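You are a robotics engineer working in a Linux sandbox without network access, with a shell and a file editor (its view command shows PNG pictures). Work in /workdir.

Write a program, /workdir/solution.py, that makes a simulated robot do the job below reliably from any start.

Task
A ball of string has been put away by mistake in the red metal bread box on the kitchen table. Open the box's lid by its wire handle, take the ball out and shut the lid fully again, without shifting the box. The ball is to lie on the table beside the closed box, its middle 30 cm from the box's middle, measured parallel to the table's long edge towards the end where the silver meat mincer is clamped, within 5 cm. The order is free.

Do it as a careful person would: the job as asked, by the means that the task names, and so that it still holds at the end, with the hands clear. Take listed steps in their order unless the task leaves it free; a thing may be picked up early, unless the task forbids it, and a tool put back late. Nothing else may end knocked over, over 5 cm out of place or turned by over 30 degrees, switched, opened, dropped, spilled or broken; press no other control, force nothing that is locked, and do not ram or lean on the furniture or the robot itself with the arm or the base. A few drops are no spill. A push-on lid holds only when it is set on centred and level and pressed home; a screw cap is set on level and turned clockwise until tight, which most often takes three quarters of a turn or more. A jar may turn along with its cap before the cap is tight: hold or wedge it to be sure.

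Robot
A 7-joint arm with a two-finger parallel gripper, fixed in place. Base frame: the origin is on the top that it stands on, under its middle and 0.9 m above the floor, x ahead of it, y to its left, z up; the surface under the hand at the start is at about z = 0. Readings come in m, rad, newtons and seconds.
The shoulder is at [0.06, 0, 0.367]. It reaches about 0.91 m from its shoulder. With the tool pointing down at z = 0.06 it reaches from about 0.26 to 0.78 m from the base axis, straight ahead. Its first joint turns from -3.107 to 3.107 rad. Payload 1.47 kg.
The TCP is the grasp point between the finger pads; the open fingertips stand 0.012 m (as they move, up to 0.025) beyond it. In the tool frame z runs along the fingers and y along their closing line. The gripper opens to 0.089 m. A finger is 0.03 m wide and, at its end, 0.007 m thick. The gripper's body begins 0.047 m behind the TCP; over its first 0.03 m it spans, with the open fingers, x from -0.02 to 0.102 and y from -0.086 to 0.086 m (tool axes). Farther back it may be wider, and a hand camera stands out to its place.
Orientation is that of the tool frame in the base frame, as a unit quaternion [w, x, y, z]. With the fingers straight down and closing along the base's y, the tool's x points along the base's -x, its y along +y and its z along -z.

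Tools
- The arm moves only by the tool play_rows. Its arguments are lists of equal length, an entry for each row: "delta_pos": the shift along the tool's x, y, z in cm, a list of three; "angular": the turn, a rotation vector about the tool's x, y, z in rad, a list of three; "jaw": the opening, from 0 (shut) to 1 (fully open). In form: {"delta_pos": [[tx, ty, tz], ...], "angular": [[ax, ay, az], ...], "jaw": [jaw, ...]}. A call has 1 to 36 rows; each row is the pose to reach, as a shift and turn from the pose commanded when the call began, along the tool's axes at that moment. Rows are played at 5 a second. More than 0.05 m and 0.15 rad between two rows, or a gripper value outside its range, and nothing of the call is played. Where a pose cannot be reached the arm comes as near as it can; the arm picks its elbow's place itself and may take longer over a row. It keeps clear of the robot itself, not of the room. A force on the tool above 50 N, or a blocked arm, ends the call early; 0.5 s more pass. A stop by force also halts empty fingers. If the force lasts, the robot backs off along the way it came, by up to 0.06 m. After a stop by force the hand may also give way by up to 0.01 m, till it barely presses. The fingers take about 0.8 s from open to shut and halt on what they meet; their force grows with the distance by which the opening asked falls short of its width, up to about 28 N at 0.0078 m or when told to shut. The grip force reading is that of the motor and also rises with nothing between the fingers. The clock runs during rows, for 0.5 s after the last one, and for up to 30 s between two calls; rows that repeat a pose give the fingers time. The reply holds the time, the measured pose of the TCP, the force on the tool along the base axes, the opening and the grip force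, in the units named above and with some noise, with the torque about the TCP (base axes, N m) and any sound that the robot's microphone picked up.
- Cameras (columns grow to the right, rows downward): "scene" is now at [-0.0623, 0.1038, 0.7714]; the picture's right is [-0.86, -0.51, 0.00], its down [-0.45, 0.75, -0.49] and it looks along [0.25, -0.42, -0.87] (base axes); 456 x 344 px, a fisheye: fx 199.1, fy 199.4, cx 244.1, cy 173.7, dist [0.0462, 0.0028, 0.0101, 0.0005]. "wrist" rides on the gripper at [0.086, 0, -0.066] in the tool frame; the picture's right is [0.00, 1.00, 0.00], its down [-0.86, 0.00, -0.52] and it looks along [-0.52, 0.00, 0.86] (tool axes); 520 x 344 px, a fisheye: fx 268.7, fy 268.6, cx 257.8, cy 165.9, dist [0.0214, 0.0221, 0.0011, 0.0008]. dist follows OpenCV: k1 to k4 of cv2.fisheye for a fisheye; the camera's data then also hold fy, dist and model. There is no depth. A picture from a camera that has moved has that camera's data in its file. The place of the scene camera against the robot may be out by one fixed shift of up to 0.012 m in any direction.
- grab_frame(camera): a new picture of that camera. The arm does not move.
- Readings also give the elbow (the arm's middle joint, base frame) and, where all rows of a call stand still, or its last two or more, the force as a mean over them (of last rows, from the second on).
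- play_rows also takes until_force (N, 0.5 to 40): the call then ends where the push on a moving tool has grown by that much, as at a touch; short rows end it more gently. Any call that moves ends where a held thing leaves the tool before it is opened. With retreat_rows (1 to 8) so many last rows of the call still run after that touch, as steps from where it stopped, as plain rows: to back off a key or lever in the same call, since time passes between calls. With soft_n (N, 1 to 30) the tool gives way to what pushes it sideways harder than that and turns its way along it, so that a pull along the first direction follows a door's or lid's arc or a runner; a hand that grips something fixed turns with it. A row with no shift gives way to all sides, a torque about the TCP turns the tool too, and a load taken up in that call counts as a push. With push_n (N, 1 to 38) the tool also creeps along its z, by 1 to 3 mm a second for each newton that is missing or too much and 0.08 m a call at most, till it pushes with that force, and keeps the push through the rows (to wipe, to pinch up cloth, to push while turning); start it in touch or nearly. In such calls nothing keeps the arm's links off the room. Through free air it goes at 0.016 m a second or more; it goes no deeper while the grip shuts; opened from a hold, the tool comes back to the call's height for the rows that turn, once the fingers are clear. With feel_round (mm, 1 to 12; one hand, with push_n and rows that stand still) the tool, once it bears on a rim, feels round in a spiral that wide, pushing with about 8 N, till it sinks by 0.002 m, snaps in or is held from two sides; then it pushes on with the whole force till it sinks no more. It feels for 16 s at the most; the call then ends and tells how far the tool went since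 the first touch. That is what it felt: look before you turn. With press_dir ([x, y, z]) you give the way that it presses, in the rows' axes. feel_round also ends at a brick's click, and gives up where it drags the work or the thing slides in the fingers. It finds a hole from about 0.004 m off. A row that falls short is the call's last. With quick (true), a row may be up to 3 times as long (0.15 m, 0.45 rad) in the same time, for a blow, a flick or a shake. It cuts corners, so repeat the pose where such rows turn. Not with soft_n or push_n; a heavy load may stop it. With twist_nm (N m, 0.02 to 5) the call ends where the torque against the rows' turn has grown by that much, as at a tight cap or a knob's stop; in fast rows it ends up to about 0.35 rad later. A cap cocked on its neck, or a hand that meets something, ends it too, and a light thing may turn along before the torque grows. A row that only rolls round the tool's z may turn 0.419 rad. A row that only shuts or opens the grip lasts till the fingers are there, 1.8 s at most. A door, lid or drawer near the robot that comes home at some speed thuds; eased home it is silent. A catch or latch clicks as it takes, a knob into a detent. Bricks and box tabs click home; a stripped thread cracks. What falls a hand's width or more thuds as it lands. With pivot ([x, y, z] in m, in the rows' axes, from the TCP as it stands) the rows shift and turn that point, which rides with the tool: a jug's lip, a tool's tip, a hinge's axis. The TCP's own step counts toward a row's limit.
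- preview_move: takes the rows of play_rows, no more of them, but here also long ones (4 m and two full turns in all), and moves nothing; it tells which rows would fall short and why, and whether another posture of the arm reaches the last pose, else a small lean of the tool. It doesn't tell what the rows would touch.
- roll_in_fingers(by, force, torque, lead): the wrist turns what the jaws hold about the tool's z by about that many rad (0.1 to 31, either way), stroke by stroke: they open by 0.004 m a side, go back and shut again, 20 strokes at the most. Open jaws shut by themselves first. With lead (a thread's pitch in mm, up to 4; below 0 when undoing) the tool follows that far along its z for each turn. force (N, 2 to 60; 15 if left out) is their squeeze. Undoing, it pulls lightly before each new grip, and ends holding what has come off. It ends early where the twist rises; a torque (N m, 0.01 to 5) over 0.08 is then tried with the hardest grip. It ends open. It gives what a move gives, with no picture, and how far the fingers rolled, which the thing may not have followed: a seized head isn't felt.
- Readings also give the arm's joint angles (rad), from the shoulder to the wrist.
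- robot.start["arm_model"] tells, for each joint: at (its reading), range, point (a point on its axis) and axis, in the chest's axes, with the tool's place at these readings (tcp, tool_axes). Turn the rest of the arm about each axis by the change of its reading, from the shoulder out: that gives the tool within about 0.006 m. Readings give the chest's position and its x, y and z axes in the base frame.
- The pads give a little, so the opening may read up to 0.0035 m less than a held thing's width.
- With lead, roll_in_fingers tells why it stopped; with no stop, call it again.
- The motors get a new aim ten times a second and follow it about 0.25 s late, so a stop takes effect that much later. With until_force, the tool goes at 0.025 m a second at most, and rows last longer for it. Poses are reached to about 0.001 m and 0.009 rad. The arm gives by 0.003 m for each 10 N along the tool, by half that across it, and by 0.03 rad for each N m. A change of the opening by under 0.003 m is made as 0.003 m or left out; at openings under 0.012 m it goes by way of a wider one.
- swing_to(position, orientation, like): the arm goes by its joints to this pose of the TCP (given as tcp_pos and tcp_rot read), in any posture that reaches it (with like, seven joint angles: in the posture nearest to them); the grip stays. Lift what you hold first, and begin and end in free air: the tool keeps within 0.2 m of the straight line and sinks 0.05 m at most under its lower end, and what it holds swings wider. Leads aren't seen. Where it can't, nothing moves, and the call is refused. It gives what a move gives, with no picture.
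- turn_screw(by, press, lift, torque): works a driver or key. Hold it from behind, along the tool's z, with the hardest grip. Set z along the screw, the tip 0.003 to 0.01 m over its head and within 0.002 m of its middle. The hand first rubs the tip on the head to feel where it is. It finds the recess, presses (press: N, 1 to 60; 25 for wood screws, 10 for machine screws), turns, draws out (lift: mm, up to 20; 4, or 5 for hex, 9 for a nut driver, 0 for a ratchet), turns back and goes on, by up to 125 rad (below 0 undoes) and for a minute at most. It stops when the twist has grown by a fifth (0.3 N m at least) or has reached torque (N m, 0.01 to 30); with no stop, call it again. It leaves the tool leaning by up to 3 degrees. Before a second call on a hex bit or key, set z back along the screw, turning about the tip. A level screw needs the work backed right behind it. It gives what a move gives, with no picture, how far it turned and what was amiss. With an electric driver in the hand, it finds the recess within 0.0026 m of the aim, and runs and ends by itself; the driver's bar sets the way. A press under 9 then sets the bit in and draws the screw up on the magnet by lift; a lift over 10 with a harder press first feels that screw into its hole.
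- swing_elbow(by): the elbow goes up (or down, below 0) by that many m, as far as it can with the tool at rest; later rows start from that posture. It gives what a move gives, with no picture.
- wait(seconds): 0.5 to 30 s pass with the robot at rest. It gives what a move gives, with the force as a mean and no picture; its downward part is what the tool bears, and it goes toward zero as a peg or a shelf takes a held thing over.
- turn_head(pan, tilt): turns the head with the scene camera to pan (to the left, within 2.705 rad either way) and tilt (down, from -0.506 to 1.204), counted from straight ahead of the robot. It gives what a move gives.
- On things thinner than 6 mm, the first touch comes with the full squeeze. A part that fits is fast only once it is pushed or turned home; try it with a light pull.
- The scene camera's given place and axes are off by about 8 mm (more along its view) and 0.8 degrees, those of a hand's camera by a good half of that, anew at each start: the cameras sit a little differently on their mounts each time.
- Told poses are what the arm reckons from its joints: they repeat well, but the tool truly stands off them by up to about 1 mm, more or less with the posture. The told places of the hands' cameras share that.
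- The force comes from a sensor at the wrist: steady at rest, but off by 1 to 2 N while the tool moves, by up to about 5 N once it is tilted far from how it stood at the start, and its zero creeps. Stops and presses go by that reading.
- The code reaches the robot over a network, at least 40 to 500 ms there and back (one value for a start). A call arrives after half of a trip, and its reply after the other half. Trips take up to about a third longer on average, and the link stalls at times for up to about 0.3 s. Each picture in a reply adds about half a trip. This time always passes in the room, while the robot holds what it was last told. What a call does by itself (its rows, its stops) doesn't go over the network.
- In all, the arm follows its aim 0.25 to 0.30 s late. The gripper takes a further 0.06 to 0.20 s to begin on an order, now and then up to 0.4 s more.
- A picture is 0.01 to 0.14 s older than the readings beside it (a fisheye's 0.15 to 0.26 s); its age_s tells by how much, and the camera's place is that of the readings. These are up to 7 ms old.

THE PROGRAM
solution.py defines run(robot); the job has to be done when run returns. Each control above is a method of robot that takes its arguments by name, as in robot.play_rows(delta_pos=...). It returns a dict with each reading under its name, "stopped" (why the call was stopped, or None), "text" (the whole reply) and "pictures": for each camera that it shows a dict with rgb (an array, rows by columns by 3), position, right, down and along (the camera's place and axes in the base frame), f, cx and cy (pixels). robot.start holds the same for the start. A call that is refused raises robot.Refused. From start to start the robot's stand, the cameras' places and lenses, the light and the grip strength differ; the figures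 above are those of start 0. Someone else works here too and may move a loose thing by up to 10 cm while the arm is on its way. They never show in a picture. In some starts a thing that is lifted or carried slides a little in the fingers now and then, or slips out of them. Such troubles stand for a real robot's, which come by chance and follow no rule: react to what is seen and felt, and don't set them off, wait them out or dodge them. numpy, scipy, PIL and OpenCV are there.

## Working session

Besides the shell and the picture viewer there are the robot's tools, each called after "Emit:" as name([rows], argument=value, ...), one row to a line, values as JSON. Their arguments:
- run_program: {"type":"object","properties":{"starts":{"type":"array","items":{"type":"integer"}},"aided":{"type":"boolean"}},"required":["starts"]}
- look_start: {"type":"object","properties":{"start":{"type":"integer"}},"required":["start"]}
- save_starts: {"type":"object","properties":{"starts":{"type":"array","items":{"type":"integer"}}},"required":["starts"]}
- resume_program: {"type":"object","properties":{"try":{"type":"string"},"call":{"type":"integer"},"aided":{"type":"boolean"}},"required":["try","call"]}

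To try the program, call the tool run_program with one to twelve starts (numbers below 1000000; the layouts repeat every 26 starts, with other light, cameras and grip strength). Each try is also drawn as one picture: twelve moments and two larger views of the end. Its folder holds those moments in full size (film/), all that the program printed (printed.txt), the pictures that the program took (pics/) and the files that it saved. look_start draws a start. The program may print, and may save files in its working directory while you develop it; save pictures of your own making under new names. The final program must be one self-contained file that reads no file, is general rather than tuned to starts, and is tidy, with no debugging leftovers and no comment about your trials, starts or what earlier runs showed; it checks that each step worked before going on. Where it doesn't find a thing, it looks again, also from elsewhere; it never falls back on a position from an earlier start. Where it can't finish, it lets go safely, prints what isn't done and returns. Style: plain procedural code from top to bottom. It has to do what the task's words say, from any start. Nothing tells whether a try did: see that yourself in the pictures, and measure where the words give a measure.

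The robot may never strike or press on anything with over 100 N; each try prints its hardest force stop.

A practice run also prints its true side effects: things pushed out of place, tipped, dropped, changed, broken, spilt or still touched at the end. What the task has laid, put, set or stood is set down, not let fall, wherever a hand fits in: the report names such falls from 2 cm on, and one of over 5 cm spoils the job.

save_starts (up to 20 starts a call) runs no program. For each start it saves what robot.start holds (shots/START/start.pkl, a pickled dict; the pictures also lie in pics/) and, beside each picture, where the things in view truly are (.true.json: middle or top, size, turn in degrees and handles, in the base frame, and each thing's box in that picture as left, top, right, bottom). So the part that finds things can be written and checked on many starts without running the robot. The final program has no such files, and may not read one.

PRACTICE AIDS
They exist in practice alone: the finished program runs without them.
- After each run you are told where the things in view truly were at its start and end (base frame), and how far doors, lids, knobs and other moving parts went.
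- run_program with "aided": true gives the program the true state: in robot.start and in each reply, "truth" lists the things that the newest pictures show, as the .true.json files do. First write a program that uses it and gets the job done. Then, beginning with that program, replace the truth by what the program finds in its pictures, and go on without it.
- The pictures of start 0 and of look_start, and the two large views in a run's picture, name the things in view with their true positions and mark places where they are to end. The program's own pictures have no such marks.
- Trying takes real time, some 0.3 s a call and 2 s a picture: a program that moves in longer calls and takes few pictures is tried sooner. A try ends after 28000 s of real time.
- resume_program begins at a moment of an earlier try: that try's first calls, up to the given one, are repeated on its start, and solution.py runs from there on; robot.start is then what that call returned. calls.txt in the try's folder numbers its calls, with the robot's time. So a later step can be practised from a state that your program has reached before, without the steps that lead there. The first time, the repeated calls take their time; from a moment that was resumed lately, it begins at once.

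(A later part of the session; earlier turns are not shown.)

View /workdir/runs/014_start111/film.png

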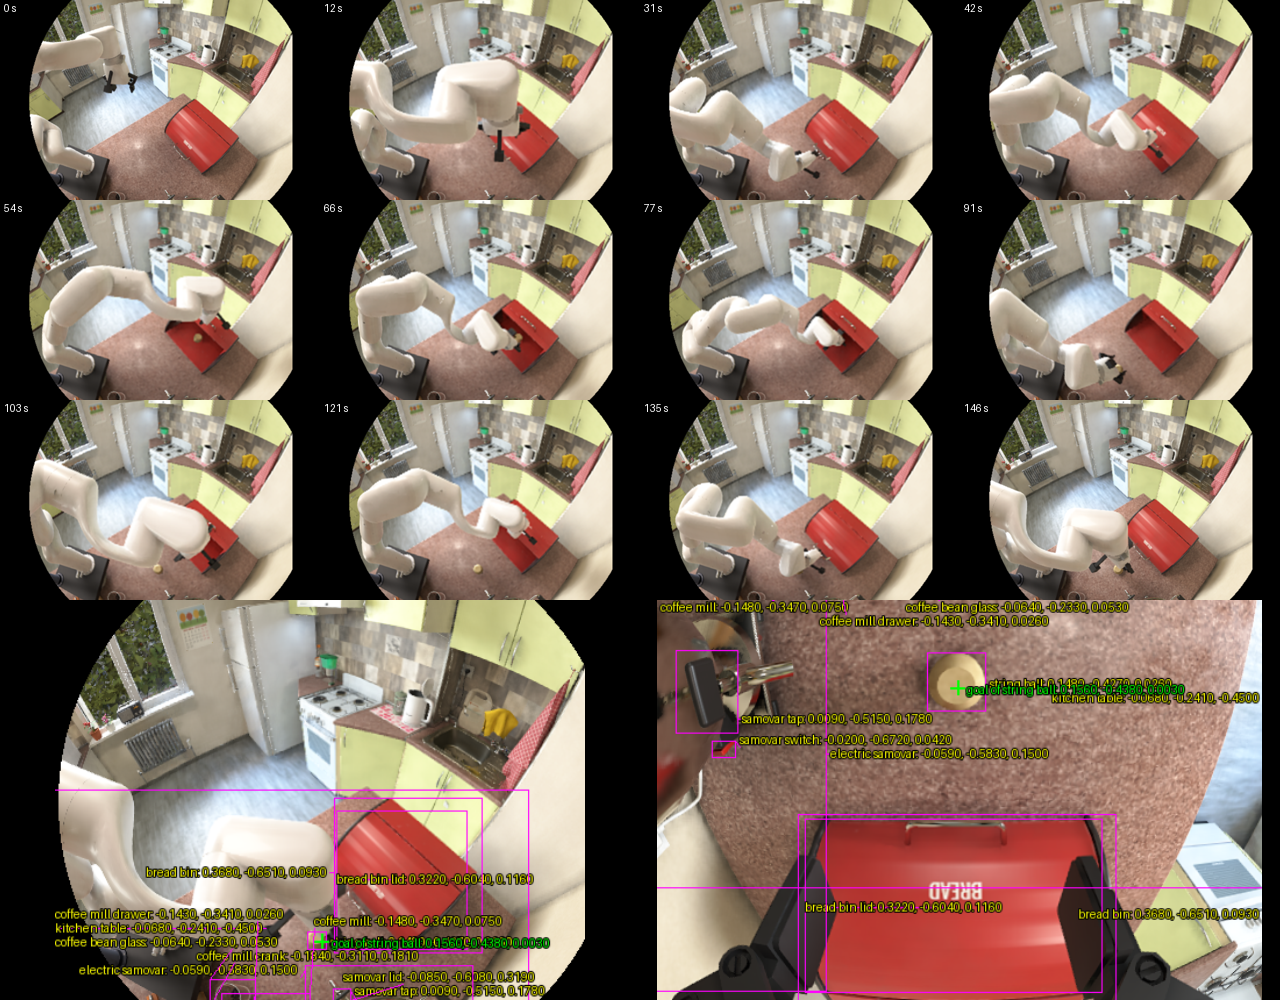

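Emit:
run_program(starts=[116,117,118,119,120,121,122,123,124,125,127,129])

```text
start 116: the program ran to its end; ended at 134 s after 58 calls; force stops 0; side effects: none; picture: runs/015_start116/film.png
truly, at the start (base frame, m): bread bin lid middle [0.322, -0.604, 0.116], turned to -0.0 degrees (shut 0.0, open 78.0); kitchen table middle [-0.068, -0.241, -0.45], turned -135.0 degrees
truly, at the end (base frame, m): bread bin lid middle [0.322, -0.604, 0.116], turned to -0.0 degrees (shut 0.0, open 78.0); string ball middle [0.149, -0.439, 0.026], turned -135.0 degrees; kitchen table middle [-0.068, -0.241, -0.45], turned -135.0 degrees; samovar tap middle [0.009, -0.515, 0.178], turned to 0.0 degrees (shut 0.0, open 90.0); samovar lid middle [-0.085, -0.608, 0.319], turned 135.0 degrees; electric samovar middle [-0.059, -0.583, 0.15], turned 135.0 degrees; samovar switch middle [-0.02, -0.672, 0.042], turned to -12.0 degrees (shut -12.0, open 12.0); bread bin middle [0.369, -0.651, 0.093], turned -135.0 degrees; coffee mill crank middle [-0.184, -0.311, 0.181], turned to -0.0 degrees (shut 0.0, open 360.0); coffee bean glass middle [-0.064, -0.233, 0.053], turned -135.0 degrees; coffee mill middle [-0.148, -0.347, 0.075], turned 135.0 degrees; coffee mill drawer middle [-0.143, -0.341, 0.026], slid to -0.0 (shut 0.0, open 0.082)
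truly, parts that move: bread bin lid turns from 0 (shut) to 78 (open) degrees: -0 at the start, -0 to 77 on the way, -0 at the end; samovar tap turns from 0 (shut) to 90 (open) degrees: 0 at the start, 0 to 0 on the way, 0 at the end; samovar switch turns from -12 (shut) to 12 (open) degrees: -12 at the start, -12 to -12 on the way, -12 at the end; coffee mill drawer slides from 0 (shut) to 82 (open) mm: -0 at the start, -0 to -0 on the way, -0 at the end; coffee mill crank turns from 0 (shut) to 360 (open) degrees: -0 at the start, -0 to -0 on the way, -0 at the end
Done: the ball lies at its place and the lid is shut.

start 117: the program ran to its end; ended at 133 s after 60 calls; force stops 0; side effects: none; picture: runs/015_start117/film.png
truly, at the start (base frame, m): bread bin lid middle [0.286, -0.569, 0.116], turned to -0.0 degrees (shut 0.0, open 78.0); kitchen table middle [-0.104, -0.205, -0.45], turned -135.0 degrees; lighter trigger middle [-0.275, -0.417, 0.38], slid to -0.0 (shut 0.0, open 0.007); piezo gas lighter middle [-0.308, -0.411, 0.38], turned 135.0 degrees; samovar lid middle [-0.12, -0.573, 0.319], turned 135.0 degrees; samovar tap middle [-0.027, -0.479, 0.178], turned to 0.0 degrees (shut 0.0, open 90.0); coffee mill crank middle [-0.219, -0.276, 0.181], turned to -0.0 degrees (shut 0.0, open 360.0); flour canister middle [-0.307, -0.481, 0.735], turned 140.0 degrees; electric samovar middle [-0.095, -0.547, 0.15], turned 135.0 degrees; sugar canister middle [-0.411, -0.369, 0.728], turned 128.0 degrees; nutcracker lever middle [-0.287, -0.174, 0.163], turned to 0.2 degrees (shut 0.0, open 66.0); coffee mill middle [-0.184, -0.311, 0.075], turned 135.0 degrees; coffee mill drawer middle [-0.179, -0.306, 0.026], slid to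 -0.0 (shut 0.0, open 0.082)
truly, at the end (base frame, m): bread bin lid middle [0.286, -0.569, 0.116], turned to -0.0 degrees (shut 0.0, open 78.0); string ball middle [0.113, -0.4, 0.026], turned -140.0 degrees; kitchen table middle [-0.104, -0.205, -0.45], turned -135.0 degrees; samovar tap middle [-0.027, -0.479, 0.178], turned to 0.0 degrees (shut 0.0, open 90.0); samovar lid middle [-0.12, -0.573, 0.319], turned 135.0 degrees; electric samovar middle [-0.095, -0.547, 0.15], turned 135.0 degrees; samovar switch middle [-0.056, -0.637, 0.042], turned to -12.0 degrees (shut -12.0, open 12.0); bread bin middle [0.333, -0.616, 0.093], turned -135.0 degrees; coffee mill crank middle [-0.219, -0.276, 0.181], turned to -0.0 degrees (shut 0.0, open 360.0); coffee bean glass middle [-0.099, -0.198, 0.053], turned -135.0 degrees; coffee mill middle [-0.184, -0.311, 0.075], turned 135.0 degrees; coffee mill drawer middle [-0.179, -0.306, 0.026], slid to -0.0 (shut 0.0, open 0.082); piezo gas lighter middle [-0.308, -0.411, 0.38], turned 135.0 degrees
truly, parts that move: bread bin lid turns from 0 (shut) to 78 (open) degrees: -0 at the start, -0 to 77.8 on the way, -0 at the end; lighter trigger slides from 0 (shut) to 7 (open) mm: -0 at the start, -0 to -0 on the way, -0 at the end; samovar tap turns from 0 (shut) to 90 (open) degrees: 0 at the start, 0 to 0 on the way, 0 at the end; coffee mill crank turns from 0 (shut) to 360 (open) degrees: -0 at the start, -0 to -0 on the way, -0 at the end; nutcracker lever turns from 0 (shut) to 66 (open) degrees: 0.2 at the start, 0.2 to 0.2 on the way, 0.2 at the end; coffee mill drawer slides from 0 (shut) to 82 (open) mm: -0 at the start, -0 to -0 on the way, -0 at the end; sifter crank turns from 0 (shut) to 360 (open) degrees: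 0 at the start, 0 to 0 on the way, 0 at the end; clock pendulum turns from -20 (shut) to 20 (open) degrees: 0 at the start, 0 to 0 on the way, 0 at the end
Done: the ball lies at its place and the lid is shut.

start 118: the program ran to its end; ended at 137 s after 60 calls; force stops 0; side effects: none; picture: runs/015_start118/film.png
truly, at the start (base frame, m): bread bin lid middle [0.322, -0.604, 0.116], turned to -0.0 degrees (shut 0.0, open 78.0); kitchen table middle [-0.068, -0.241, -0.45], turned -135.0 degrees
truly, at the end (base frame, m): bread bin lid middle [0.322, -0.604, 0.116], turned to -0.0 degrees (shut 0.0, open 78.0); string ball middle [0.147, -0.439, 0.026], turned -135.0 degrees; kitchen table middle [-0.068, -0.241, -0.45], turned -135.0 degrees; samovar tap middle [0.009, -0.515, 0.178], turned to 0.0 degrees (shut 0.0, open 90.0); samovar lid middle [-0.085, -0.608, 0.319], turned 135.0 degrees; electric samovar middle [-0.059, -0.583, 0.15], turned 135.0 degrees; samovar switch middle [-0.02, -0.672, 0.042], turned to -12.0 degrees (shut -12.0, open 12.0); bread bin middle [0.368, -0.651, 0.093], turned -135.0 degrees; coffee mill crank middle [-0.184, -0.311, 0.181], turned to -0.0 degrees (shut 0.0, open 360.0); coffee bean glass middle [-0.064, -0.233, 0.053], turned -135.0 degrees; coffee mill middle [-0.148, -0.347, 0.075], turned 135.0 degrees; coffee mill drawer middle [-0.143, -0.341, 0.026], slid to -0.0 (shut 0.0, open 0.082)
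truly, parts that move: bread bin lid turns from 0 (shut) to 78 (open) degrees: -0 at the start, -0 to 77 on the way, -0 at the end; samovar tap turns from 0 (shut) to 90 (open) degrees: 0 at the start, 0 to 0 on the way, 0 at the end; samovar switch turns from -12 (shut) to 12 (open) degrees: -12 at the start, -12 to -12 on the way, -12 at the end; coffee mill crank turns from 0 (shut) to 360 (open) degrees: -0 at the start, -0 to -0 on the way, -0 at the end; coffee mill drawer slides from 0 (shut) to 82 (open) mm: -0 at the start, -0 to -0 on the way, -0 at the end
Done: the ball lies at its place and the lid is shut.

start 119: the program ran to its end; ended at 129 s after 58 calls; force stops 0; side effects: none; picture: runs/015_start119/film.png
truly, at the start (base frame, m): bread bin lid middle [0.286, -0.569, 0.116], turned to -0.0 degrees (shut 0.0, open 78.0); kitchen table middle [-0.104, -0.205, -0.45], turned -135.0 degrees; samovar tap middle [-0.027, -0.479, 0.178], turned to 0.0 degrees (shut 0.0, open 90.0)
truly, at the end (base frame, m): bread bin lid middle [0.286, -0.569, 0.116], turned to -0.0 degrees (shut 0.0, open 78.0); string ball middle [0.118, -0.408, 0.026], turned -135.0 degrees; kitchen table middle [-0.104, -0.205, -0.45], turned -135.0 degrees; samovar tap middle [-0.027, -0.479, 0.178], turned to 0.0 degrees (shut 0.0, open 90.0); samovar lid middle [-0.12, -0.573, 0.319], turned 135.0 degrees; electric samovar middle [-0.095, -0.547, 0.15], turned 135.0 degrees; samovar switch middle [-0.056, -0.637, 0.042], turned to -12.0 degrees (shut -12.0, open 12.0); bread bin middle [0.333, -0.616, 0.093], turned -135.0 degrees; coffee mill crank middle [-0.219, -0.276, 0.181], turned to -0.0 degrees (shut 0.0, open 360.0); coffee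 bean glass middle [-0.099, -0.198, 0.053], turned -135.0 degrees; coffee mill middle [-0.184, -0.311, 0.075], turned 135.0 degrees; coffee mill drawer middle [-0.179, -0.306, 0.026], slid to -0.0 (shut 0.0, open 0.082); piezo gas lighter middle [-0.308, -0.411, 0.38], turned 135.0 degrees
truly, parts that move: bread bin lid turns from 0 (shut) to 78 (open) degrees: -0 at the start, -0 to 76.9 on the way, -0 at the end; samovar tap turns from 0 (shut) to 90 (open) degrees: 0 at the start, 0 to 0 on the way, 0 at the end; clock pendulum turns from -20 (shut) to 20 (open) degrees: 0 at the start, 0 to 0 on the way, 0 at the end; samovar switch turns from -12 (shut) to 12 (open) degrees: -12 at the start, -12 to -12 on the way, -12 at the end; coffee mill crank turns from 0 (shut) to 360 (open) degrees: -0 at the start, -0 to -0 on the way, -0 at the end; coffee mill drawer slides from 0 (shut) to 82 (open) mm: -0 at the start, -0 to -0 on the way, -0 at the end
Done: the ball lies at its place and the lid is shut.

start 120: the program ran to its end; ended at 128 s after 60 calls; force stops 0; side effects: none; picture: runs/015_start120/film.png
truly, at the start (base frame, m): bread bin lid middle [0.322, -0.604, 0.116], turned to -0.0 degrees (shut 0.0, open 78.0); kitchen table middle [-0.068, -0.241, -0.45], turned -135.0 degrees
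truly, at the end (base frame, m): bread bin lid middle [0.322, -0.604, 0.116], turned to -0.0 degrees (shut 0.0, open 78.0); string ball middle [0.156, -0.43, 0.026], turned -132.0 degrees; kitchen table middle [-0.068, -0.241, -0.45], turned -135.0 degrees; samovar tap middle [0.009, -0.515, 0.178], turned to 0.0 degrees (shut 0.0, open 90.0); electric samovar middle [-0.059, -0.583, 0.15], turned 135.0 degrees; samovar switch middle [-0.02, -0.672, 0.042], turned to -12.0 degrees (shut -12.0, open 12.0); bread bin middle [0.369, -0.651, 0.093], turned -135.0 degrees; coffee mill crank middle [-0.184, -0.311, 0.181], turned to -0.0 degrees (shut 0.0, open 360.0); coffee bean glass middle [-0.064, -0.233, 0.053], turned -135.0 degrees; coffee mill middle [-0.148, -0.347, 0.075], turned 135.0 degrees; coffee mill drawer middle [-0.143, -0.341, 0.026], slid to -0.0 (shut 0.0, open 0.082); piezo gas lighter middle [-0.273, -0.446, 0.38], turned 135.0 degrees
truly, parts that move: bread bin lid turns from 0 (shut) to 78 (open) degrees: -0 at the start, -0 to 77.1 on the way, -0 at the end; samovar tap turns from 0 (shut) to 90 (open) degrees: 0 at the start, 0 to 0 on the way, 0 at the end; samovar switch turns from -12 (shut) to 12 (open) degrees: -12 at the start, -12 to -12 on the way, -12 at the end; coffee mill crank turns from 0 (shut) to 360 (open) degrees: -0 at the start, -0 to -0 on the way, -0 at the end; coffee mill drawer slides from 0 (shut) to 82 (open) mm: -0 at the start, -0 to -0 on the way, -0 at the end
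Done: the ball lies at its place and the lid is shut.

start 121: the program ran to its end; ended at 146 s after 60 calls; force stops 0; side effects: none; picture: runs/015_start121/film.png
truly, at the start (base frame, m): bread bin lid middle [0.286, -0.569, 0.116], turned to -0.0 degrees (shut 0.0, open 78.0); kitchen table middle [-0.104, -0.205, -0.45], turned -135.0 degrees; samovar lid middle [-0.12, -0.575, 0.319], turned 135.0 degrees; piezo gas lighter middle [-0.308, -0.411, 0.38], turned 135.0 degrees; samovar tap middle [-0.027, -0.479, 0.178], turned to 0.0 degrees (shut 0.0, open 90.0); electric samovar middle [-0.095, -0.547, 0.15], turned 135.0 degrees; coffee mill crank middle [-0.219, -0.276, 0.181], turned to -0.0 degrees (shut 0.0, open 360.0); coffee mill middle [-0.184, -0.311, 0.075], turned 135.0 degrees; electric samovar plug middle [-0.097, -0.818, 0.12], turned 135.0 degrees; nutcracker lever middle [-0.287, -0.174, 0.163], turned to 0.2 degrees (shut 0.0, open 66.0); sweet dish middle [-0.332, -0.431, 0.011], turned 176.0 degrees; electric samovar cord middle [-0.11, -0.735, 0.019]; coffee bean glass middle [-0.099, -0.198, 0.053], turned -135.0 degrees
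truly, at the end (base frame, m): bread bin lid middle [0.286, -0.569, 0.116], turned to -0.0 degrees (shut 0.0, open 78.0); string ball middle [0.115, -0.402, 0.026], turned -131.0 degrees; kitchen table middle [-0.104, -0.205, -0.45], turned -135.0 degrees; samovar tap middle [-0.027, -0.479, 0.178], turned to 0.0 degrees (shut 0.0, open 90.0); samovar lid middle [-0.12, -0.575, 0.319], turned 135.0 degrees; electric samovar middle [-0.095, -0.547, 0.15], turned 135.0 degrees; samovar switch middle [-0.056, -0.637, 0.042], turned to -12.0 degrees (shut -12.0, open 12.0); bread bin middle [0.333, -0.616, 0.093], turned -135.0 degrees; coffee mill crank middle [-0.219, -0.276, 0.181], turned to -0.0 degrees (shut 0.0, open 360.0); coffee bean glass middle [-0.099, -0.198, 0.053], turned -135.0 degrees; coffee mill middle [-0.184, -0.311, 0.075], turned 135.0 degrees; coffee mill drawer middle [-0.178, -0.306, 0.026], slid to -0.0 (shut 0.0, open 0.082); piezo gas lighter middle [-0.308, -0.411, 0.38], turned 135.0 degrees
truly, parts that move: bread bin lid turns from 0 (shut) to 78 (open) degrees: -0 at the start, -0 to 76.8 on the way, -0 at the end; samovar tap turns from 0 (shut) to 90 (open) degrees: 0 at the start, 0 to 0 on the way, 0 at the end; coffee mill crank turns from 0 (shut) to 360 (open) degrees: -0 at the start, -0 to -0 on the way, -0 at the end; nutcracker lever turns from 0 (shut) to 66 (open) degrees: 0.2 at the start, 0.2 to 0.2 on the way, 0.2 at the end; samovar switch turns from -12 (shut) to 12 (open) degrees: -12 at the start, -12 to -12 on the way, -12 at the end; coffee mill drawer slides from 0 (shut) to 82 (open) mm: -0 at the start, -0 to -0 on the way, -0 at the end
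Done: the ball lies at its place and the lid is shut.

start 122: the program ran to its end; ended at 131 s after 60 calls; force stops 0; side effects: none; picture: runs/015_start122/film.png
truly, at the start (base frame, m): bread bin lid middle [0.322, -0.604, 0.116], turned to -0.0 degrees (shut 0.0, open 78.0); kitchen table middle [-0.068, -0.241, -0.45], turned -135.0 degrees; piezo gas lighter middle [-0.273, -0.446, 0.38], turned 135.0 degrees; samovar lid middle [-0.085, -0.608, 0.319], turned 135.0 degrees; samovar tap middle [0.009, -0.515, 0.178], turned to 0.0 degrees (shut 0.0, open 90.0); coffee mill crank middle [-0.184, -0.311, 0.181], turned to -0.0 degrees (shut 0.0, open 360.0); electric samovar middle [-0.059, -0.583, 0.15], turned 135.0 degrees; coffee mill middle [-0.148, -0.347, 0.075], turned 135.0 degrees; nutcracker lever middle [-0.252, -0.209, 0.163], turned to 0.2 degrees (shut 0.0, open 66.0); coffee mill drawer middle [-0.143, -0.341, 0.026], slid to -0.0 (shut 0.0, open 0.082); coffee bean glass middle [-0.064, -0.233, 0.053], turned -135.0 degrees; yellow wrapped sweet middle [-0.279, -0.485, 0.011], turned -137.0 degrees; blue wrapped sweet middle [-0.297, -0.467, 0.011], turned -131.0 degrees; sweet dish middle [-0.297, -0.467, 0.011], turned 176.0 degrees; sifter crank middle [-0.367, -0.268, 0.117], turned to 0.0 degrees (shut 0.0, open 360.0); samovar switch middle [-0.02, -0.672, 0.042], turned to -12.0 degrees (shut -12.0, open 12.0)
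truly, at the end (base frame, m): bread bin lid middle [0.322, -0.604, 0.116], turned to -0.0 degrees (shut 0.0, open 78.0); string ball middle [0.149, -0.428, 0.026], turned -135.0 degrees; kitchen table middle [-0.068, -0.241, -0.45], turned -135.0 degrees; samovar tap middle [0.009, -0.515, 0.178], turned to 0.0 degrees (shut 0.0, open 90.0); samovar lid middle [-0.085, -0.608, 0.319], turned 135.0 degrees; electric samovar middle [-0.059, -0.583, 0.15], turned 135.0 degrees; samovar switch middle [-0.02, -0.672, 0.042], turned to -12.0 degrees (shut -12.0, open 12.0); bread bin middle [0.369, -0.651, 0.093], turned -135.0 degrees; coffee mill crank middle [-0.184, -0.311, 0.181], turned to -0.0 degrees (shut 0.0, open 360.0); coffee bean glass middle [-0.064, -0.233, 0.053], turned -135.0 degrees; coffee mill middle [-0.148, -0.347, 0.075], turned 135.0 degrees; coffee mill drawer middle [-0.143, -0.341, 0.026], slid to -0.0 (shut 0.0, open 0.082); lighter trigger middle [-0.239, -0.453, 0.38], slid to -0.0 (shut 0.0, open 0.007); piezo gas lighter middle [-0.273, -0.446, 0.38], turned 135.0 degrees
truly, parts that move: bread bin lid turns from 0 (shut) to 78 (open) degrees: -0 at the start, -0 to 77 on the way, -0 at the end; samovar tap turns from 0 (shut) to 90 (open) degrees: 0 at the start, 0 to 0 on the way, 0 at the end; coffee mill crank turns from 0 (shut) to 360 (open) degrees: -0 at the start, -0 to -0 on the way, -0 at the end; nutcracker lever turns from 0 (shut) to 66 (open) degrees: 0.2 at the start, 0.2 to 0.2 on the way, 0.2 at the end; coffee mill drawer slides from 0 (shut) to 82 (open) mm: -0 at the start, -0 to -0 on the way, -0 at the end; sifter crank turns from 0 (shut) to 360 (open) degrees: 0 at the start, 0 to 0 on the way, 0 at the end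; samovar switch turns from -12 (shut) to 12 (open) degrees: -12 at the start, -12 to -12 on the way, -12 at the end; lighter trigger slides from 0 (shut) to 7 (open) mm: -0 at the start, -0 to -0 on the way, -0 at the end
Done: the ball lies at its place and the lid is shut.

start 123: the program ran to its end; ended at 127 s after 58 calls; force stops 0; side effects: none; picture: runs/015_start123/film.png
truly, at the start (base frame, m): bread bin lid middle [0.286, -0.569, 0.116], turned to -0.0 degrees (shut 0.0, open 78.0); kitchen table middle [-0.104, -0.205, -0.45], turned -135.0 degrees; samovar lid middle [-0.12, -0.573, 0.319], turned 135.0 degrees; samovar tap middle [-0.027, -0.479, 0.178], turned to 0.0 degrees (shut 0.0, open 90.0); piezo gas lighter middle [-0.308, -0.411, 0.38], turned 135.0 degrees; coffee mill crank middle [-0.219, -0.276, 0.181], turned to -0.0 degrees (shut 0.0, open 360.0); electric samovar middle [-0.095, -0.547, 0.15], turned 135.0 degrees; flour canister middle [-0.307, -0.481, 0.735], turned 140.0 degrees
truly, at the end (base frame, m): bread bin lid middle [0.286, -0.569, 0.116], turned to -0.0 degrees (shut 0.0, open 78.0); string ball middle [0.119, -0.398, 0.026], turned -135.0 degrees; kitchen table middle [-0.104, -0.205, -0.45], turned -135.0 degrees; samovar tap middle [-0.027, -0.479, 0.178], turned to 0.0 degrees (shut 0.0, open 90.0); samovar lid middle [-0.12, -0.573, 0.319], turned 135.0 degrees; electric samovar middle [-0.095, -0.547, 0.15], turned 135.0 degrees; samovar switch middle [-0.056, -0.637, 0.042], turned to -12.0 degrees (shut -12.0, open 12.0); bread bin middle [0.333, -0.616, 0.093], turned -135.0 degrees; coffee mill crank middle [-0.219, -0.276, 0.181], turned to -0.0 degrees (shut 0.0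, open 360.0); coffee bean glass middle [-0.099, -0.198, 0.053], turned -135.0 degrees; coffee mill middle [-0.184, -0.311, 0.075], turned 135.0 degrees; coffee mill drawer middle [-0.179, -0.306, 0.026], slid to -0.0 (shut 0.0, open 0.082); piezo gas lighter middle [-0.308, -0.411, 0.38], turned 135.0 degrees
truly, parts that move: bread bin lid turns from 0 (shut) to 78 (open) degrees: -0 at the start, -0 to 77.3 on the way, -0 at the end; samovar tap turns from 0 (shut) to 90 (open) degrees: 0 at the start, 0 to 0 on the way, 0 at the end; coffee mill crank turns from 0 (shut) to 360 (open) degrees: -0 at the start, -0 to -0 on the way, -0 at the end; clock pendulum turns from -20 (shut) to 20 (open) degrees: 0 at the start, 0 to 0 on the way, 0 at the end; samovar switch turns from -12 (shut) to 12 (open) degrees: -12 at the start, -12 to -12 on the way, -12 at the end; coffee mill drawer slides from 0 (shut) to 82 (open) mm: -0 at the start, -0 to -0 on the way, -0 at the end
Done: the ball lies at its place and the lid is shut.

start 124: the program ran to its end; ended at 139 s after 60 calls; force stops 0; side effects: none; picture: runs/015_start124/film.png
truly, at the start (base frame, m): bread bin lid middle [0.322, -0.604, 0.116], turned to -0.0 degrees (shut 0.0, open 78.0); kitchen table middle [-0.068, -0.241, -0.45], turned -135.0 degrees; samovar tap middle [0.009, -0.515, 0.178], turned to 0.0 degrees (shut 0.0, open 90.0); samovar lid middle [-0.085, -0.608, 0.319], turned 135.0 degrees; electric samovar middle [-0.059, -0.583, 0.15], turned 135.0 degrees
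truly, at the end (base frame, m): bread bin lid middle [0.322, -0.604, 0.116], turned to -0.0 degrees (shut 0.0, open 78.0); string ball middle [0.146, -0.435, 0.026], turned -135.0 degrees; kitchen table middle [-0.068, -0.241, -0.45], turned -135.0 degrees; samovar tap middle [0.009, -0.515, 0.178], turned to 0.0 degrees (shut 0.0, open 90.0); samovar lid middle [-0.085, -0.608, 0.319], turned 135.0 degrees; electric samovar middle [-0.059, -0.583, 0.15], turned 135.0 degrees; samovar switch middle [-0.02, -0.672, 0.042], turned to -12.0 degrees (shut -12.0, open 12.0); bread bin middle [0.369, -0.651, 0.093], turned -135.0 degrees; coffee bean glass middle [-0.064, -0.233, 0.053], turned -135.0 degrees; coffee mill middle [-0.148, -0.347, 0.075], turned 135.0 degrees; coffee mill drawer middle [-0.143, -0.341, 0.026], slid to -0.0 (shut 0.0, open 0.082)
truly, parts that move: bread bin lid turns from 0 (shut) to 78 (open) degrees: -0 at the start, -0 to 77.1 on the way, -0 at the end; samovar tap turns from 0 (shut) to 90 (open) degrees: 0 at the start, 0 to 0 on the way, 0 at the end; samovar switch turns from -12 (shut) to 12 (open) degrees: -12 at the start, -12 to -12 on the way, -12 at the end; coffee mill drawer slides from 0 (shut) to 82 (open) mm: -0 at the start, -0 to -0 on the way, -0 at the end
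Done: the ball lies at its place and the lid is shut.

start 125: the program ran to its end; ended at 143 s after 60 calls; force stops 0; side effects: none; picture: runs/015_start125/film.png
truly, at the start (base frame, m): bread bin lid middle [0.286, -0.569, 0.116], turned to -0.0 degrees (shut 0.0, open 78.0); kitchen table middle [-0.104, -0.205, -0.45], turned -135.0 degrees; piezo gas lighter middle [-0.308, -0.411, 0.38], turned 135.0 degrees; samovar lid middle [-0.12, -0.573, 0.319], turned 135.0 degrees; samovar tap middle [-0.027, -0.479, 0.178], turned to 0.0 degrees (shut 0.0, open 90.0); coffee mill crank middle [-0.219, -0.276, 0.181], turned to -0.0 degrees (shut 0.0, open 360.0); electric samovar middle [-0.095, -0.547, 0.15], turned 135.0 degrees; coffee mill middle [-0.184, -0.311, 0.075], turned 135.0 degrees; nutcracker lever middle [-0.287, -0.174, 0.163], turned to 0.2 degrees (shut 0.0, open 66.0); long match box middle [-0.464, -0.272, 0.381], turned 135.0 degrees; coffee bean glass middle [-0.099, -0.198, 0.053], turned -135.0 degrees; flour canister middle [-0.307, -0.481, 0.735], turned 140.0 degrees; sifter crank middle [-0.402, -0.233, 0.117], turned to 0.0 degrees (shut 0.0, open 360.0); yellow wrapped sweet middle [-0.314, -0.45, 0.011], turned -137.0 degrees; blue wrapped sweet middle [-0.332, -0.431, 0.011], turned -131.0 degrees; sweet dish middle [-0.332, -0.431, 0.011], turned 176.0 degrees
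truly, at the end (base frame, m): bread bin lid middle [0.286, -0.569, 0.116], turned to -0.0 degrees (shut 0.0, open 78.0); string ball middle [0.113, -0.397, 0.026], turned -135.0 degrees; kitchen table middle [-0.104, -0.205, -0.45], turned -135.0 degrees; samovar tap middle [-0.027, -0.479, 0.178], turned to 0.0 degrees (shut 0.0, open 90.0); samovar lid middle [-0.12, -0.573, 0.319], turned 135.0 degrees; electric samovar middle [-0.095, -0.547, 0.15], turned 135.0 degrees; samovar switch middle [-0.056, -0.637, 0.042], turned to -12.0 degrees (shut -12.0, open 12.0); bread bin middle [0.333, -0.616, 0.093], turned -135.0 degrees; coffee mill crank middle [-0.219, -0.276, 0.181], turned to -0.0 degrees (shut 0.0, open 360.0); coffee bean glass middle [-0.099, -0.198, 0.053], turned -135.0 degrees; coffee mill middle [-0.184, -0.311, 0.075], turned 135.0 degrees; coffee mill drawer middle [-0.178, -0.306, 0.026], slid to -0.0 (shut 0.0, open 0.082); piezo gas lighter middle [-0.308, -0.411, 0.38], turned 135.0 degrees
truly, parts that move: bread bin lid turns from 0 (shut) to 78 (open) degrees: -0 at the start, -0 to 77 on the way, -0 at the end; samovar tap turns from 0 (shut) to 90 (open) degrees: 0 at the start, 0 to 0 on the way, 0 at the end; coffee mill crank turns from 0 (shut) to 360 (open) degrees: -0 at the start, -0 to -0 on the way, -0 at the end; nutcracker lever turns from 0 (shut) to 66 (open) degrees: 0.2 at the start, 0.2 to 0.2 on the way, 0.2 at the end; sifter crank turns from 0 (shut) to 360 (open) degrees: 0 at the start, 0 to 0 on the way, 0 at the end; clock pendulum turns from -20 (shut) to 20 (open) degrees: 0 at the start, 0 to 0 on the way, 0 at the end; samovar switch turns from -12 (shut) to 12 (open) degrees: -12 at the start, -12 to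 -12 on the way, -12 at the end; coffee mill drawer slides from 0 (shut) to 82 (open) mm: -0 at the start, -0 to -0 on the way, -0 at the end
Done: the ball lies at its place and the lid is shut.

start 127: the program ran to its end; ended at 152 s after 60 calls; force stops 0; side effects: none; picture: runs/015_start127/film.png
truly, at the start (base frame, m): bread bin lid middle [0.286, -0.569, 0.116], turned to -0.0 degrees (shut 0.0, open 78.0); kitchen table middle [-0.104, -0.205, -0.45], turned -135.0 degrees; samovar tap middle [-0.027, -0.479, 0.178], turned to 0.0 degrees (shut 0.0, open 90.0); samovar lid middle [-0.12, -0.573, 0.319], turned 135.0 degrees; coffee mill crank middle [-0.219, -0.276, 0.181], turned to -0.0 degrees (shut 0.0, open 360.0); electric samovar middle [-0.095, -0.547, 0.15], turned 135.0 degrees; coffee bean glass middle [-0.099, -0.198, 0.053], turned -135.0 degrees; coffee mill middle [-0.184, -0.311, 0.075], turned 135.0 degrees; coffee mill drawer middle [-0.178, -0.306, 0.026], slid to -0.0 (shut 0.0, open 0.082); nutcracker lever middle [-0.287, -0.174, 0.163], turned to 0.2 degrees (shut 0.0, open 66.0)
truly, at the end (base frame, m): bread bin lid middle [0.286, -0.569, 0.116], turned to -0.0 degrees (shut 0.0, open 78.0); string ball middle [0.115, -0.396, 0.026], turned -135.0 degrees; kitchen table middle [-0.104, -0.205, -0.45], turned -135.0 degrees; samovar tap middle [-0.027, -0.479, 0.178], turned to 0.0 degrees (shut 0.0, open 90.0); samovar lid middle [-0.12, -0.573, 0.319], turned 135.0 degrees; electric samovar middle [-0.095, -0.547, 0.15], turned 135.0 degrees; samovar switch middle [-0.056, -0.637, 0.042], turned to -12.0 degrees (shut -12.0, open 12.0); bread bin middle [0.333, -0.616, 0.093], turned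 -135.0 degrees; coffee mill crank middle [-0.219, -0.276, 0.181], turned to -0.0 degrees (shut 0.0, open 360.0); coffee bean glass middle [-0.099, -0.198, 0.053], turned -135.0 degrees; coffee mill middle [-0.184, -0.311, 0.075], turned 135.0 degrees; coffee mill drawer middle [-0.178, -0.306, 0.026], slid to -0.0 (shut 0.0, open 0.082); piezo gas lighter middle [-0.308, -0.411, 0.38], turned 135.0 degrees
truly, parts that move: bread bin lid turns from 0 (shut) to 78 (open) degrees: -0 at the start, -0 to 76.7 on the way, -0 at the end; samovar tap turns from 0 (shut) to 90 (open) degrees: 0 at the start, 0 to 0 on the way, 0 at the end; coffee mill crank turns from 0 (shut) to 360 (open) degrees: -0 at the start, -0 to -0 on the way, -0 at the end; coffee mill drawer slides from 0 (shut) to 82 (open) mm: -0 at the start, -0 to -0 on the way, -0 at the end; nutcracker lever turns from 0 (shut) to 66 (open) degrees: 0.2 at the start, 0.2 to 0.2 on the way, 0.2 at the end; clock pendulum turns from -20 (shut) to 20 (open) degrees: 0 at the start, 0 to 0 on the way, 0 at the end; samovar switch turns from -12 (shut) to 12 (open) degrees: -12 at the start, -12 to -12 on the way, -12 at the end
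Done: the ball lies at its place and the lid is shut.

start 129: the program ran to its end; ended at 140 s after 60 calls; force stops 0; side effects: none; picture: runs/015_start129/film.png
truly, at the start (base frame, m): bread bin lid middle [0.286, -0.569, 0.116], turned to -0.0 degrees (shut 0.0, open 78.0); kitchen table middle [-0.104, -0.205, -0.45], turned -135.0 degrees; samovar lid middle [-0.12, -0.573, 0.319], turned 135.0 degrees; samovar tap middle [-0.027, -0.479, 0.178], turned to 0.0 degrees (shut 0.0, open 90.0); piezo gas lighter middle [-0.308, -0.411, 0.38], turned 135.0 degrees; lighter trigger middle [-0.275, -0.418, 0.38], slid to -0.0 (shut 0.0, open 0.007); electric samovar middle [-0.095, -0.547, 0.15], turned 135.0 degrees; coffee mill crank middle [-0.219, -0.276, 0.181], turned to -0.0 degrees (shut 0.0, open 360.0); samovar switch middle [-0.056, -0.637, 0.042], turned to -12.0 degrees (shut -12.0, open 12.0); coffee mill middle [-0.184, -0.311, 0.075], turned 135.0 degrees; coffee bean glass middle [-0.099, -0.198, 0.053], turned -135.0 degrees; nutcracker lever middle [-0.287, -0.174, 0.163], turned to 0.2 degrees (shut 0.0, open 66.0); yellow wrapped sweet middle [-0.314, -0.45, 0.011], turned -137.0 degrees; electric samovar cord middle [-0.11, -0.735, 0.019]; blue wrapped sweet middle [-0.332, -0.431, 0.011], turned -131.0 degrees; sweet dish middle [-0.332, -0.431, 0.011], turned 176.0 degrees
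truly, at the end (base frame, m): bread bin lid middle [0.286, -0.569, 0.116], turned to -0.0 degrees (shut 0.0, open 78.0); string ball middle [0.112, -0.393, 0.026], turned -140.0 degrees; kitchen table middle [-0.104, -0.205, -0.45], turned -135.0 degrees; samovar tap middle [-0.027, -0.479, 0.178], turned to 0.0 degrees (shut 0.0, open 90.0); samovar lid middle [-0.12, -0.573, 0.319], turned 135.0 degrees; electric samovar middle [-0.095, -0.547, 0.15], turned 135.0 degrees; samovar switch middle [-0.056, -0.637, 0.042], turned to -12.0 degrees (shut -12.0, open 12.0); bread bin middle [0.333, -0.616, 0.093], turned -135.0 degrees; coffee mill crank middle [-0.219, -0.276, 0.181], turned to -0.0 degrees (shut 0.0, open 360.0); coffee bean glass middle [-0.099, -0.198, 0.053], turned -135.0 degrees; coffee mill middle [-0.184, -0.311, 0.075], turned 135.0 degrees; coffee mill drawer middle [-0.178, -0.306, 0.026], slid to -0.0 (shut 0.0, open 0.082); lighter trigger middle [-0.275, -0.418, 0.38], slid to -0.0 (shut 0.0, open 0.007); piezo gas lighter middle [-0.308, -0.411, 0.38], turned 135.0 degrees
truly, parts that move: bread bin lid turns from 0 (shut) to 78 (open) degrees: -0 at the start, -0 to 76.7 on the way, -0 at the end; samovar tap turns from 0 (shut) to 90 (open) degrees: 0 at the start, 0 to 0 on the way, 0 at the end; lighter trigger slides from 0 (shut) to 7 (open) mm: -0 at the start, -0 to -0 on the way, -0 at the end; coffee mill crank turns from 0 (shut) to 360 (open) degrees: -0 at the start, -0 to -0 on the way, -0 at the end; samovar switch turns from -12 (shut) to 12 (open) degrees: -12 at the start, -12 to -12 on the way, -12 at the end; nutcracker lever turns from 0 (shut) to 66 (open) degrees: 0.2 at the start, 0.2 to 0.2 on the way, 0.2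 at the end; coffee mill drawer slides from 0 (shut) to 82 (open) mm: -0 at the start, -0 to -0 on the way, -0 at the end
Done: the ball lies at its place and the lid is shut.
```

```bash
cd /workdir && cmp dev/sol.py solution.py && echo same && python - <<'EOF'
import numpy as np,ast,re
B=(.333,-.616);C=(.369,-.651)
R={116:(C,(.149,-.439)),117:(B,(.113,-.4)),118:((.368,-.651),(.147,-.439)),119:(B,(.118,-.408)),120:(C,(.156,-.43)),121:(B,(.115,-.402)),122:(C,(.149,-.428)),123:(B,(.119,-.398)),124:(C,(.146,-.435)),125:(B,(.113,-.397)),127:(B,(.115,-.396)),129:(B,(.112,-.393))}
d=np.array([-1,1])/2**.5
print({k:round(float(np.linalg.norm(np.subtract(p,b)-.3*d)),4) for k,(b,p) in R.items()})
s=open('solution.py').read();t=ast.parse(s)
names=[n.name for n in t.body if isinstance(n,ast.FunctionDef)]+[n.targets[0].id for n in t.body if isinstance(n,ast.Assign)]
print('unused:',[n for n in names if len(re.findall(r'\b'+n+r'\b',s))<2])
print('file/debug:',re.findall(r'\bopen\(|pickle|truth|imwrite|np\.load|np\.save',s))
EOF
grep -n "#\|print(" solution.py; for d in runs/01[45]_start*; do echo -n "$(basename $d):$(grep -c . $d/calls.txt) "; done
```

```text
same
{116: 0.0079, 117: 0.0088, 118: 0.0089, 119: 0.005, 120: 0.0089, 121: 0.0062, 122: 0.0134, 123: 0.0062, 124: 0.0115, 125: 0.0104, 127: 0.0098, 129: 0.014}
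unused: []
file/debug: []
14:# The shape of the box and of the ball.
15:FLOOR_Z = 0.010             # height of the box's floor and of the hinge
18:SILL = (0.1692, 0.006)      # u, z of the floor's front edge
19:SEAM = (-0.002, 0.1803)     # u, z of the gap between lid and top
20:REAR = (-0.085, 0.183)      # u, z of the top's rear edge
22:WIRE_ARM = 0.2056           # from the hinge to the handle's bar
23:WIRE_RISE = 12.1            # the bar's angle above level when the lid is shut
25:LID_OPEN = 77.0             # a little short of the lid's stop
31:WIRE_JAW = 0.3              # opening with which the fingers pass the wire
32:WIRE_BACK = 0.012           # the wire is held this far beyond the TCP
33:BALL_BACK = 0.009           # and the ball's middle this far
38:# ---------------------------------------------------------------- moving
133:# ---------------------------------------------------------------- cameras
207:# ---------------------------------------------------------------- seeing the box
368:# ---------------------------------------------------------------- seeing the table and the ball
434:# ---------------------------------------------------------------- finding the box
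528:# ---------------------------------------------------------------- the lid
637:# ---------------------------------------------------------------- the ball
781:# ---------------------------------------------------------------- the job
819:        print("Not done:", item)
821:        print("Done: the ball lies at its place and the lid is shut.")
014_start104:58 014_start105:58 014_start106:60 014_start107:58 014_start108:60 014_start109:60 014_start110:60 014_start111:60 014_start112:58 014_start113:60 014_start114:58 014_start115:60 015_start116:58 015_start117:60 015_start118:60 015_start119:58 015_start120:60 015_start121:60 015_start122:60 015_start123:58 015_start124:60 015_start125:60 015_start127:60 015_start129:60 
```

View /workdir/runs/015_start129/film.png

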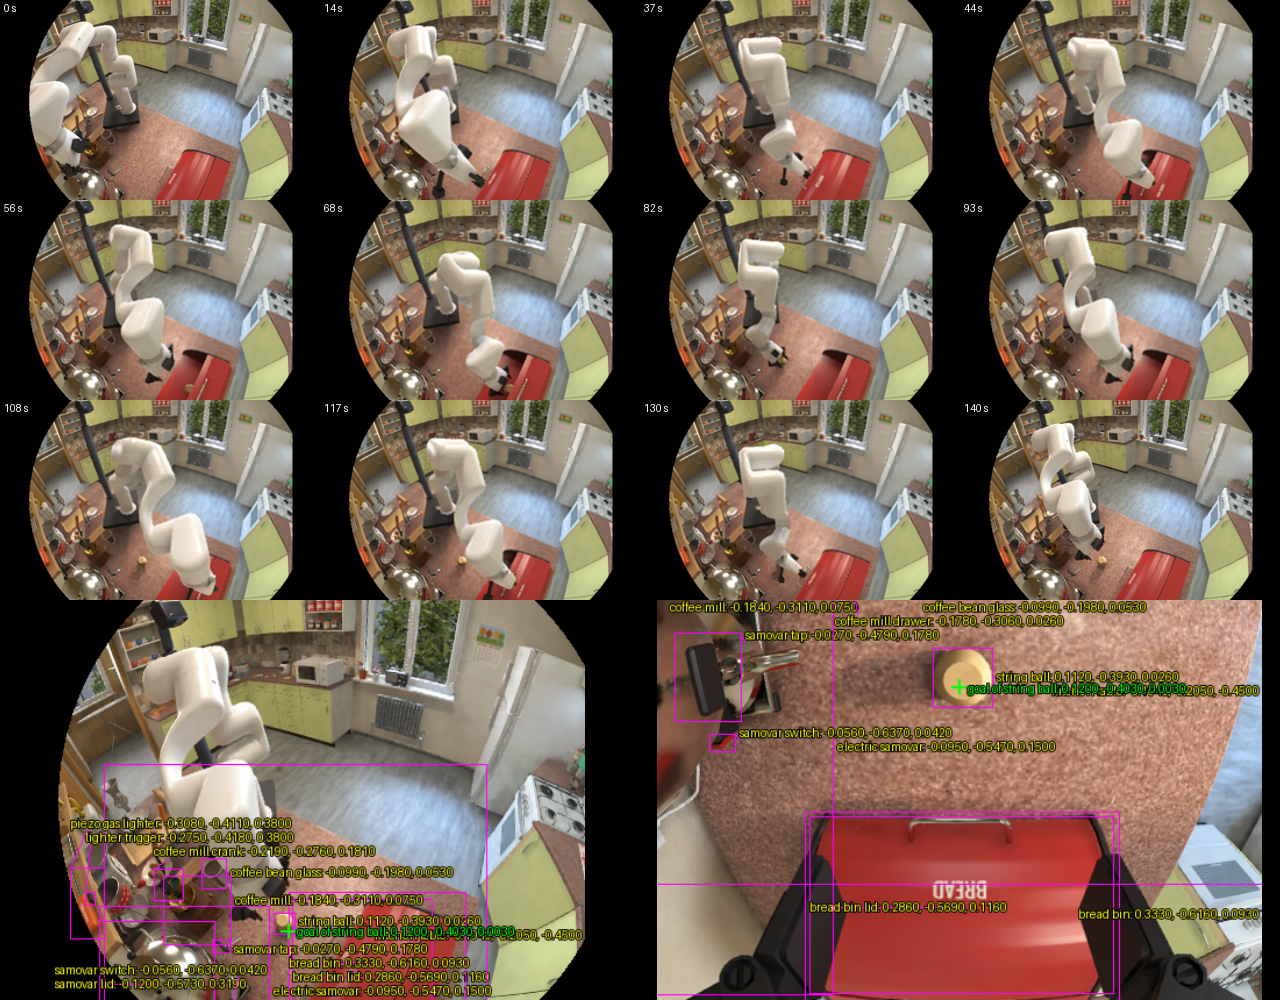

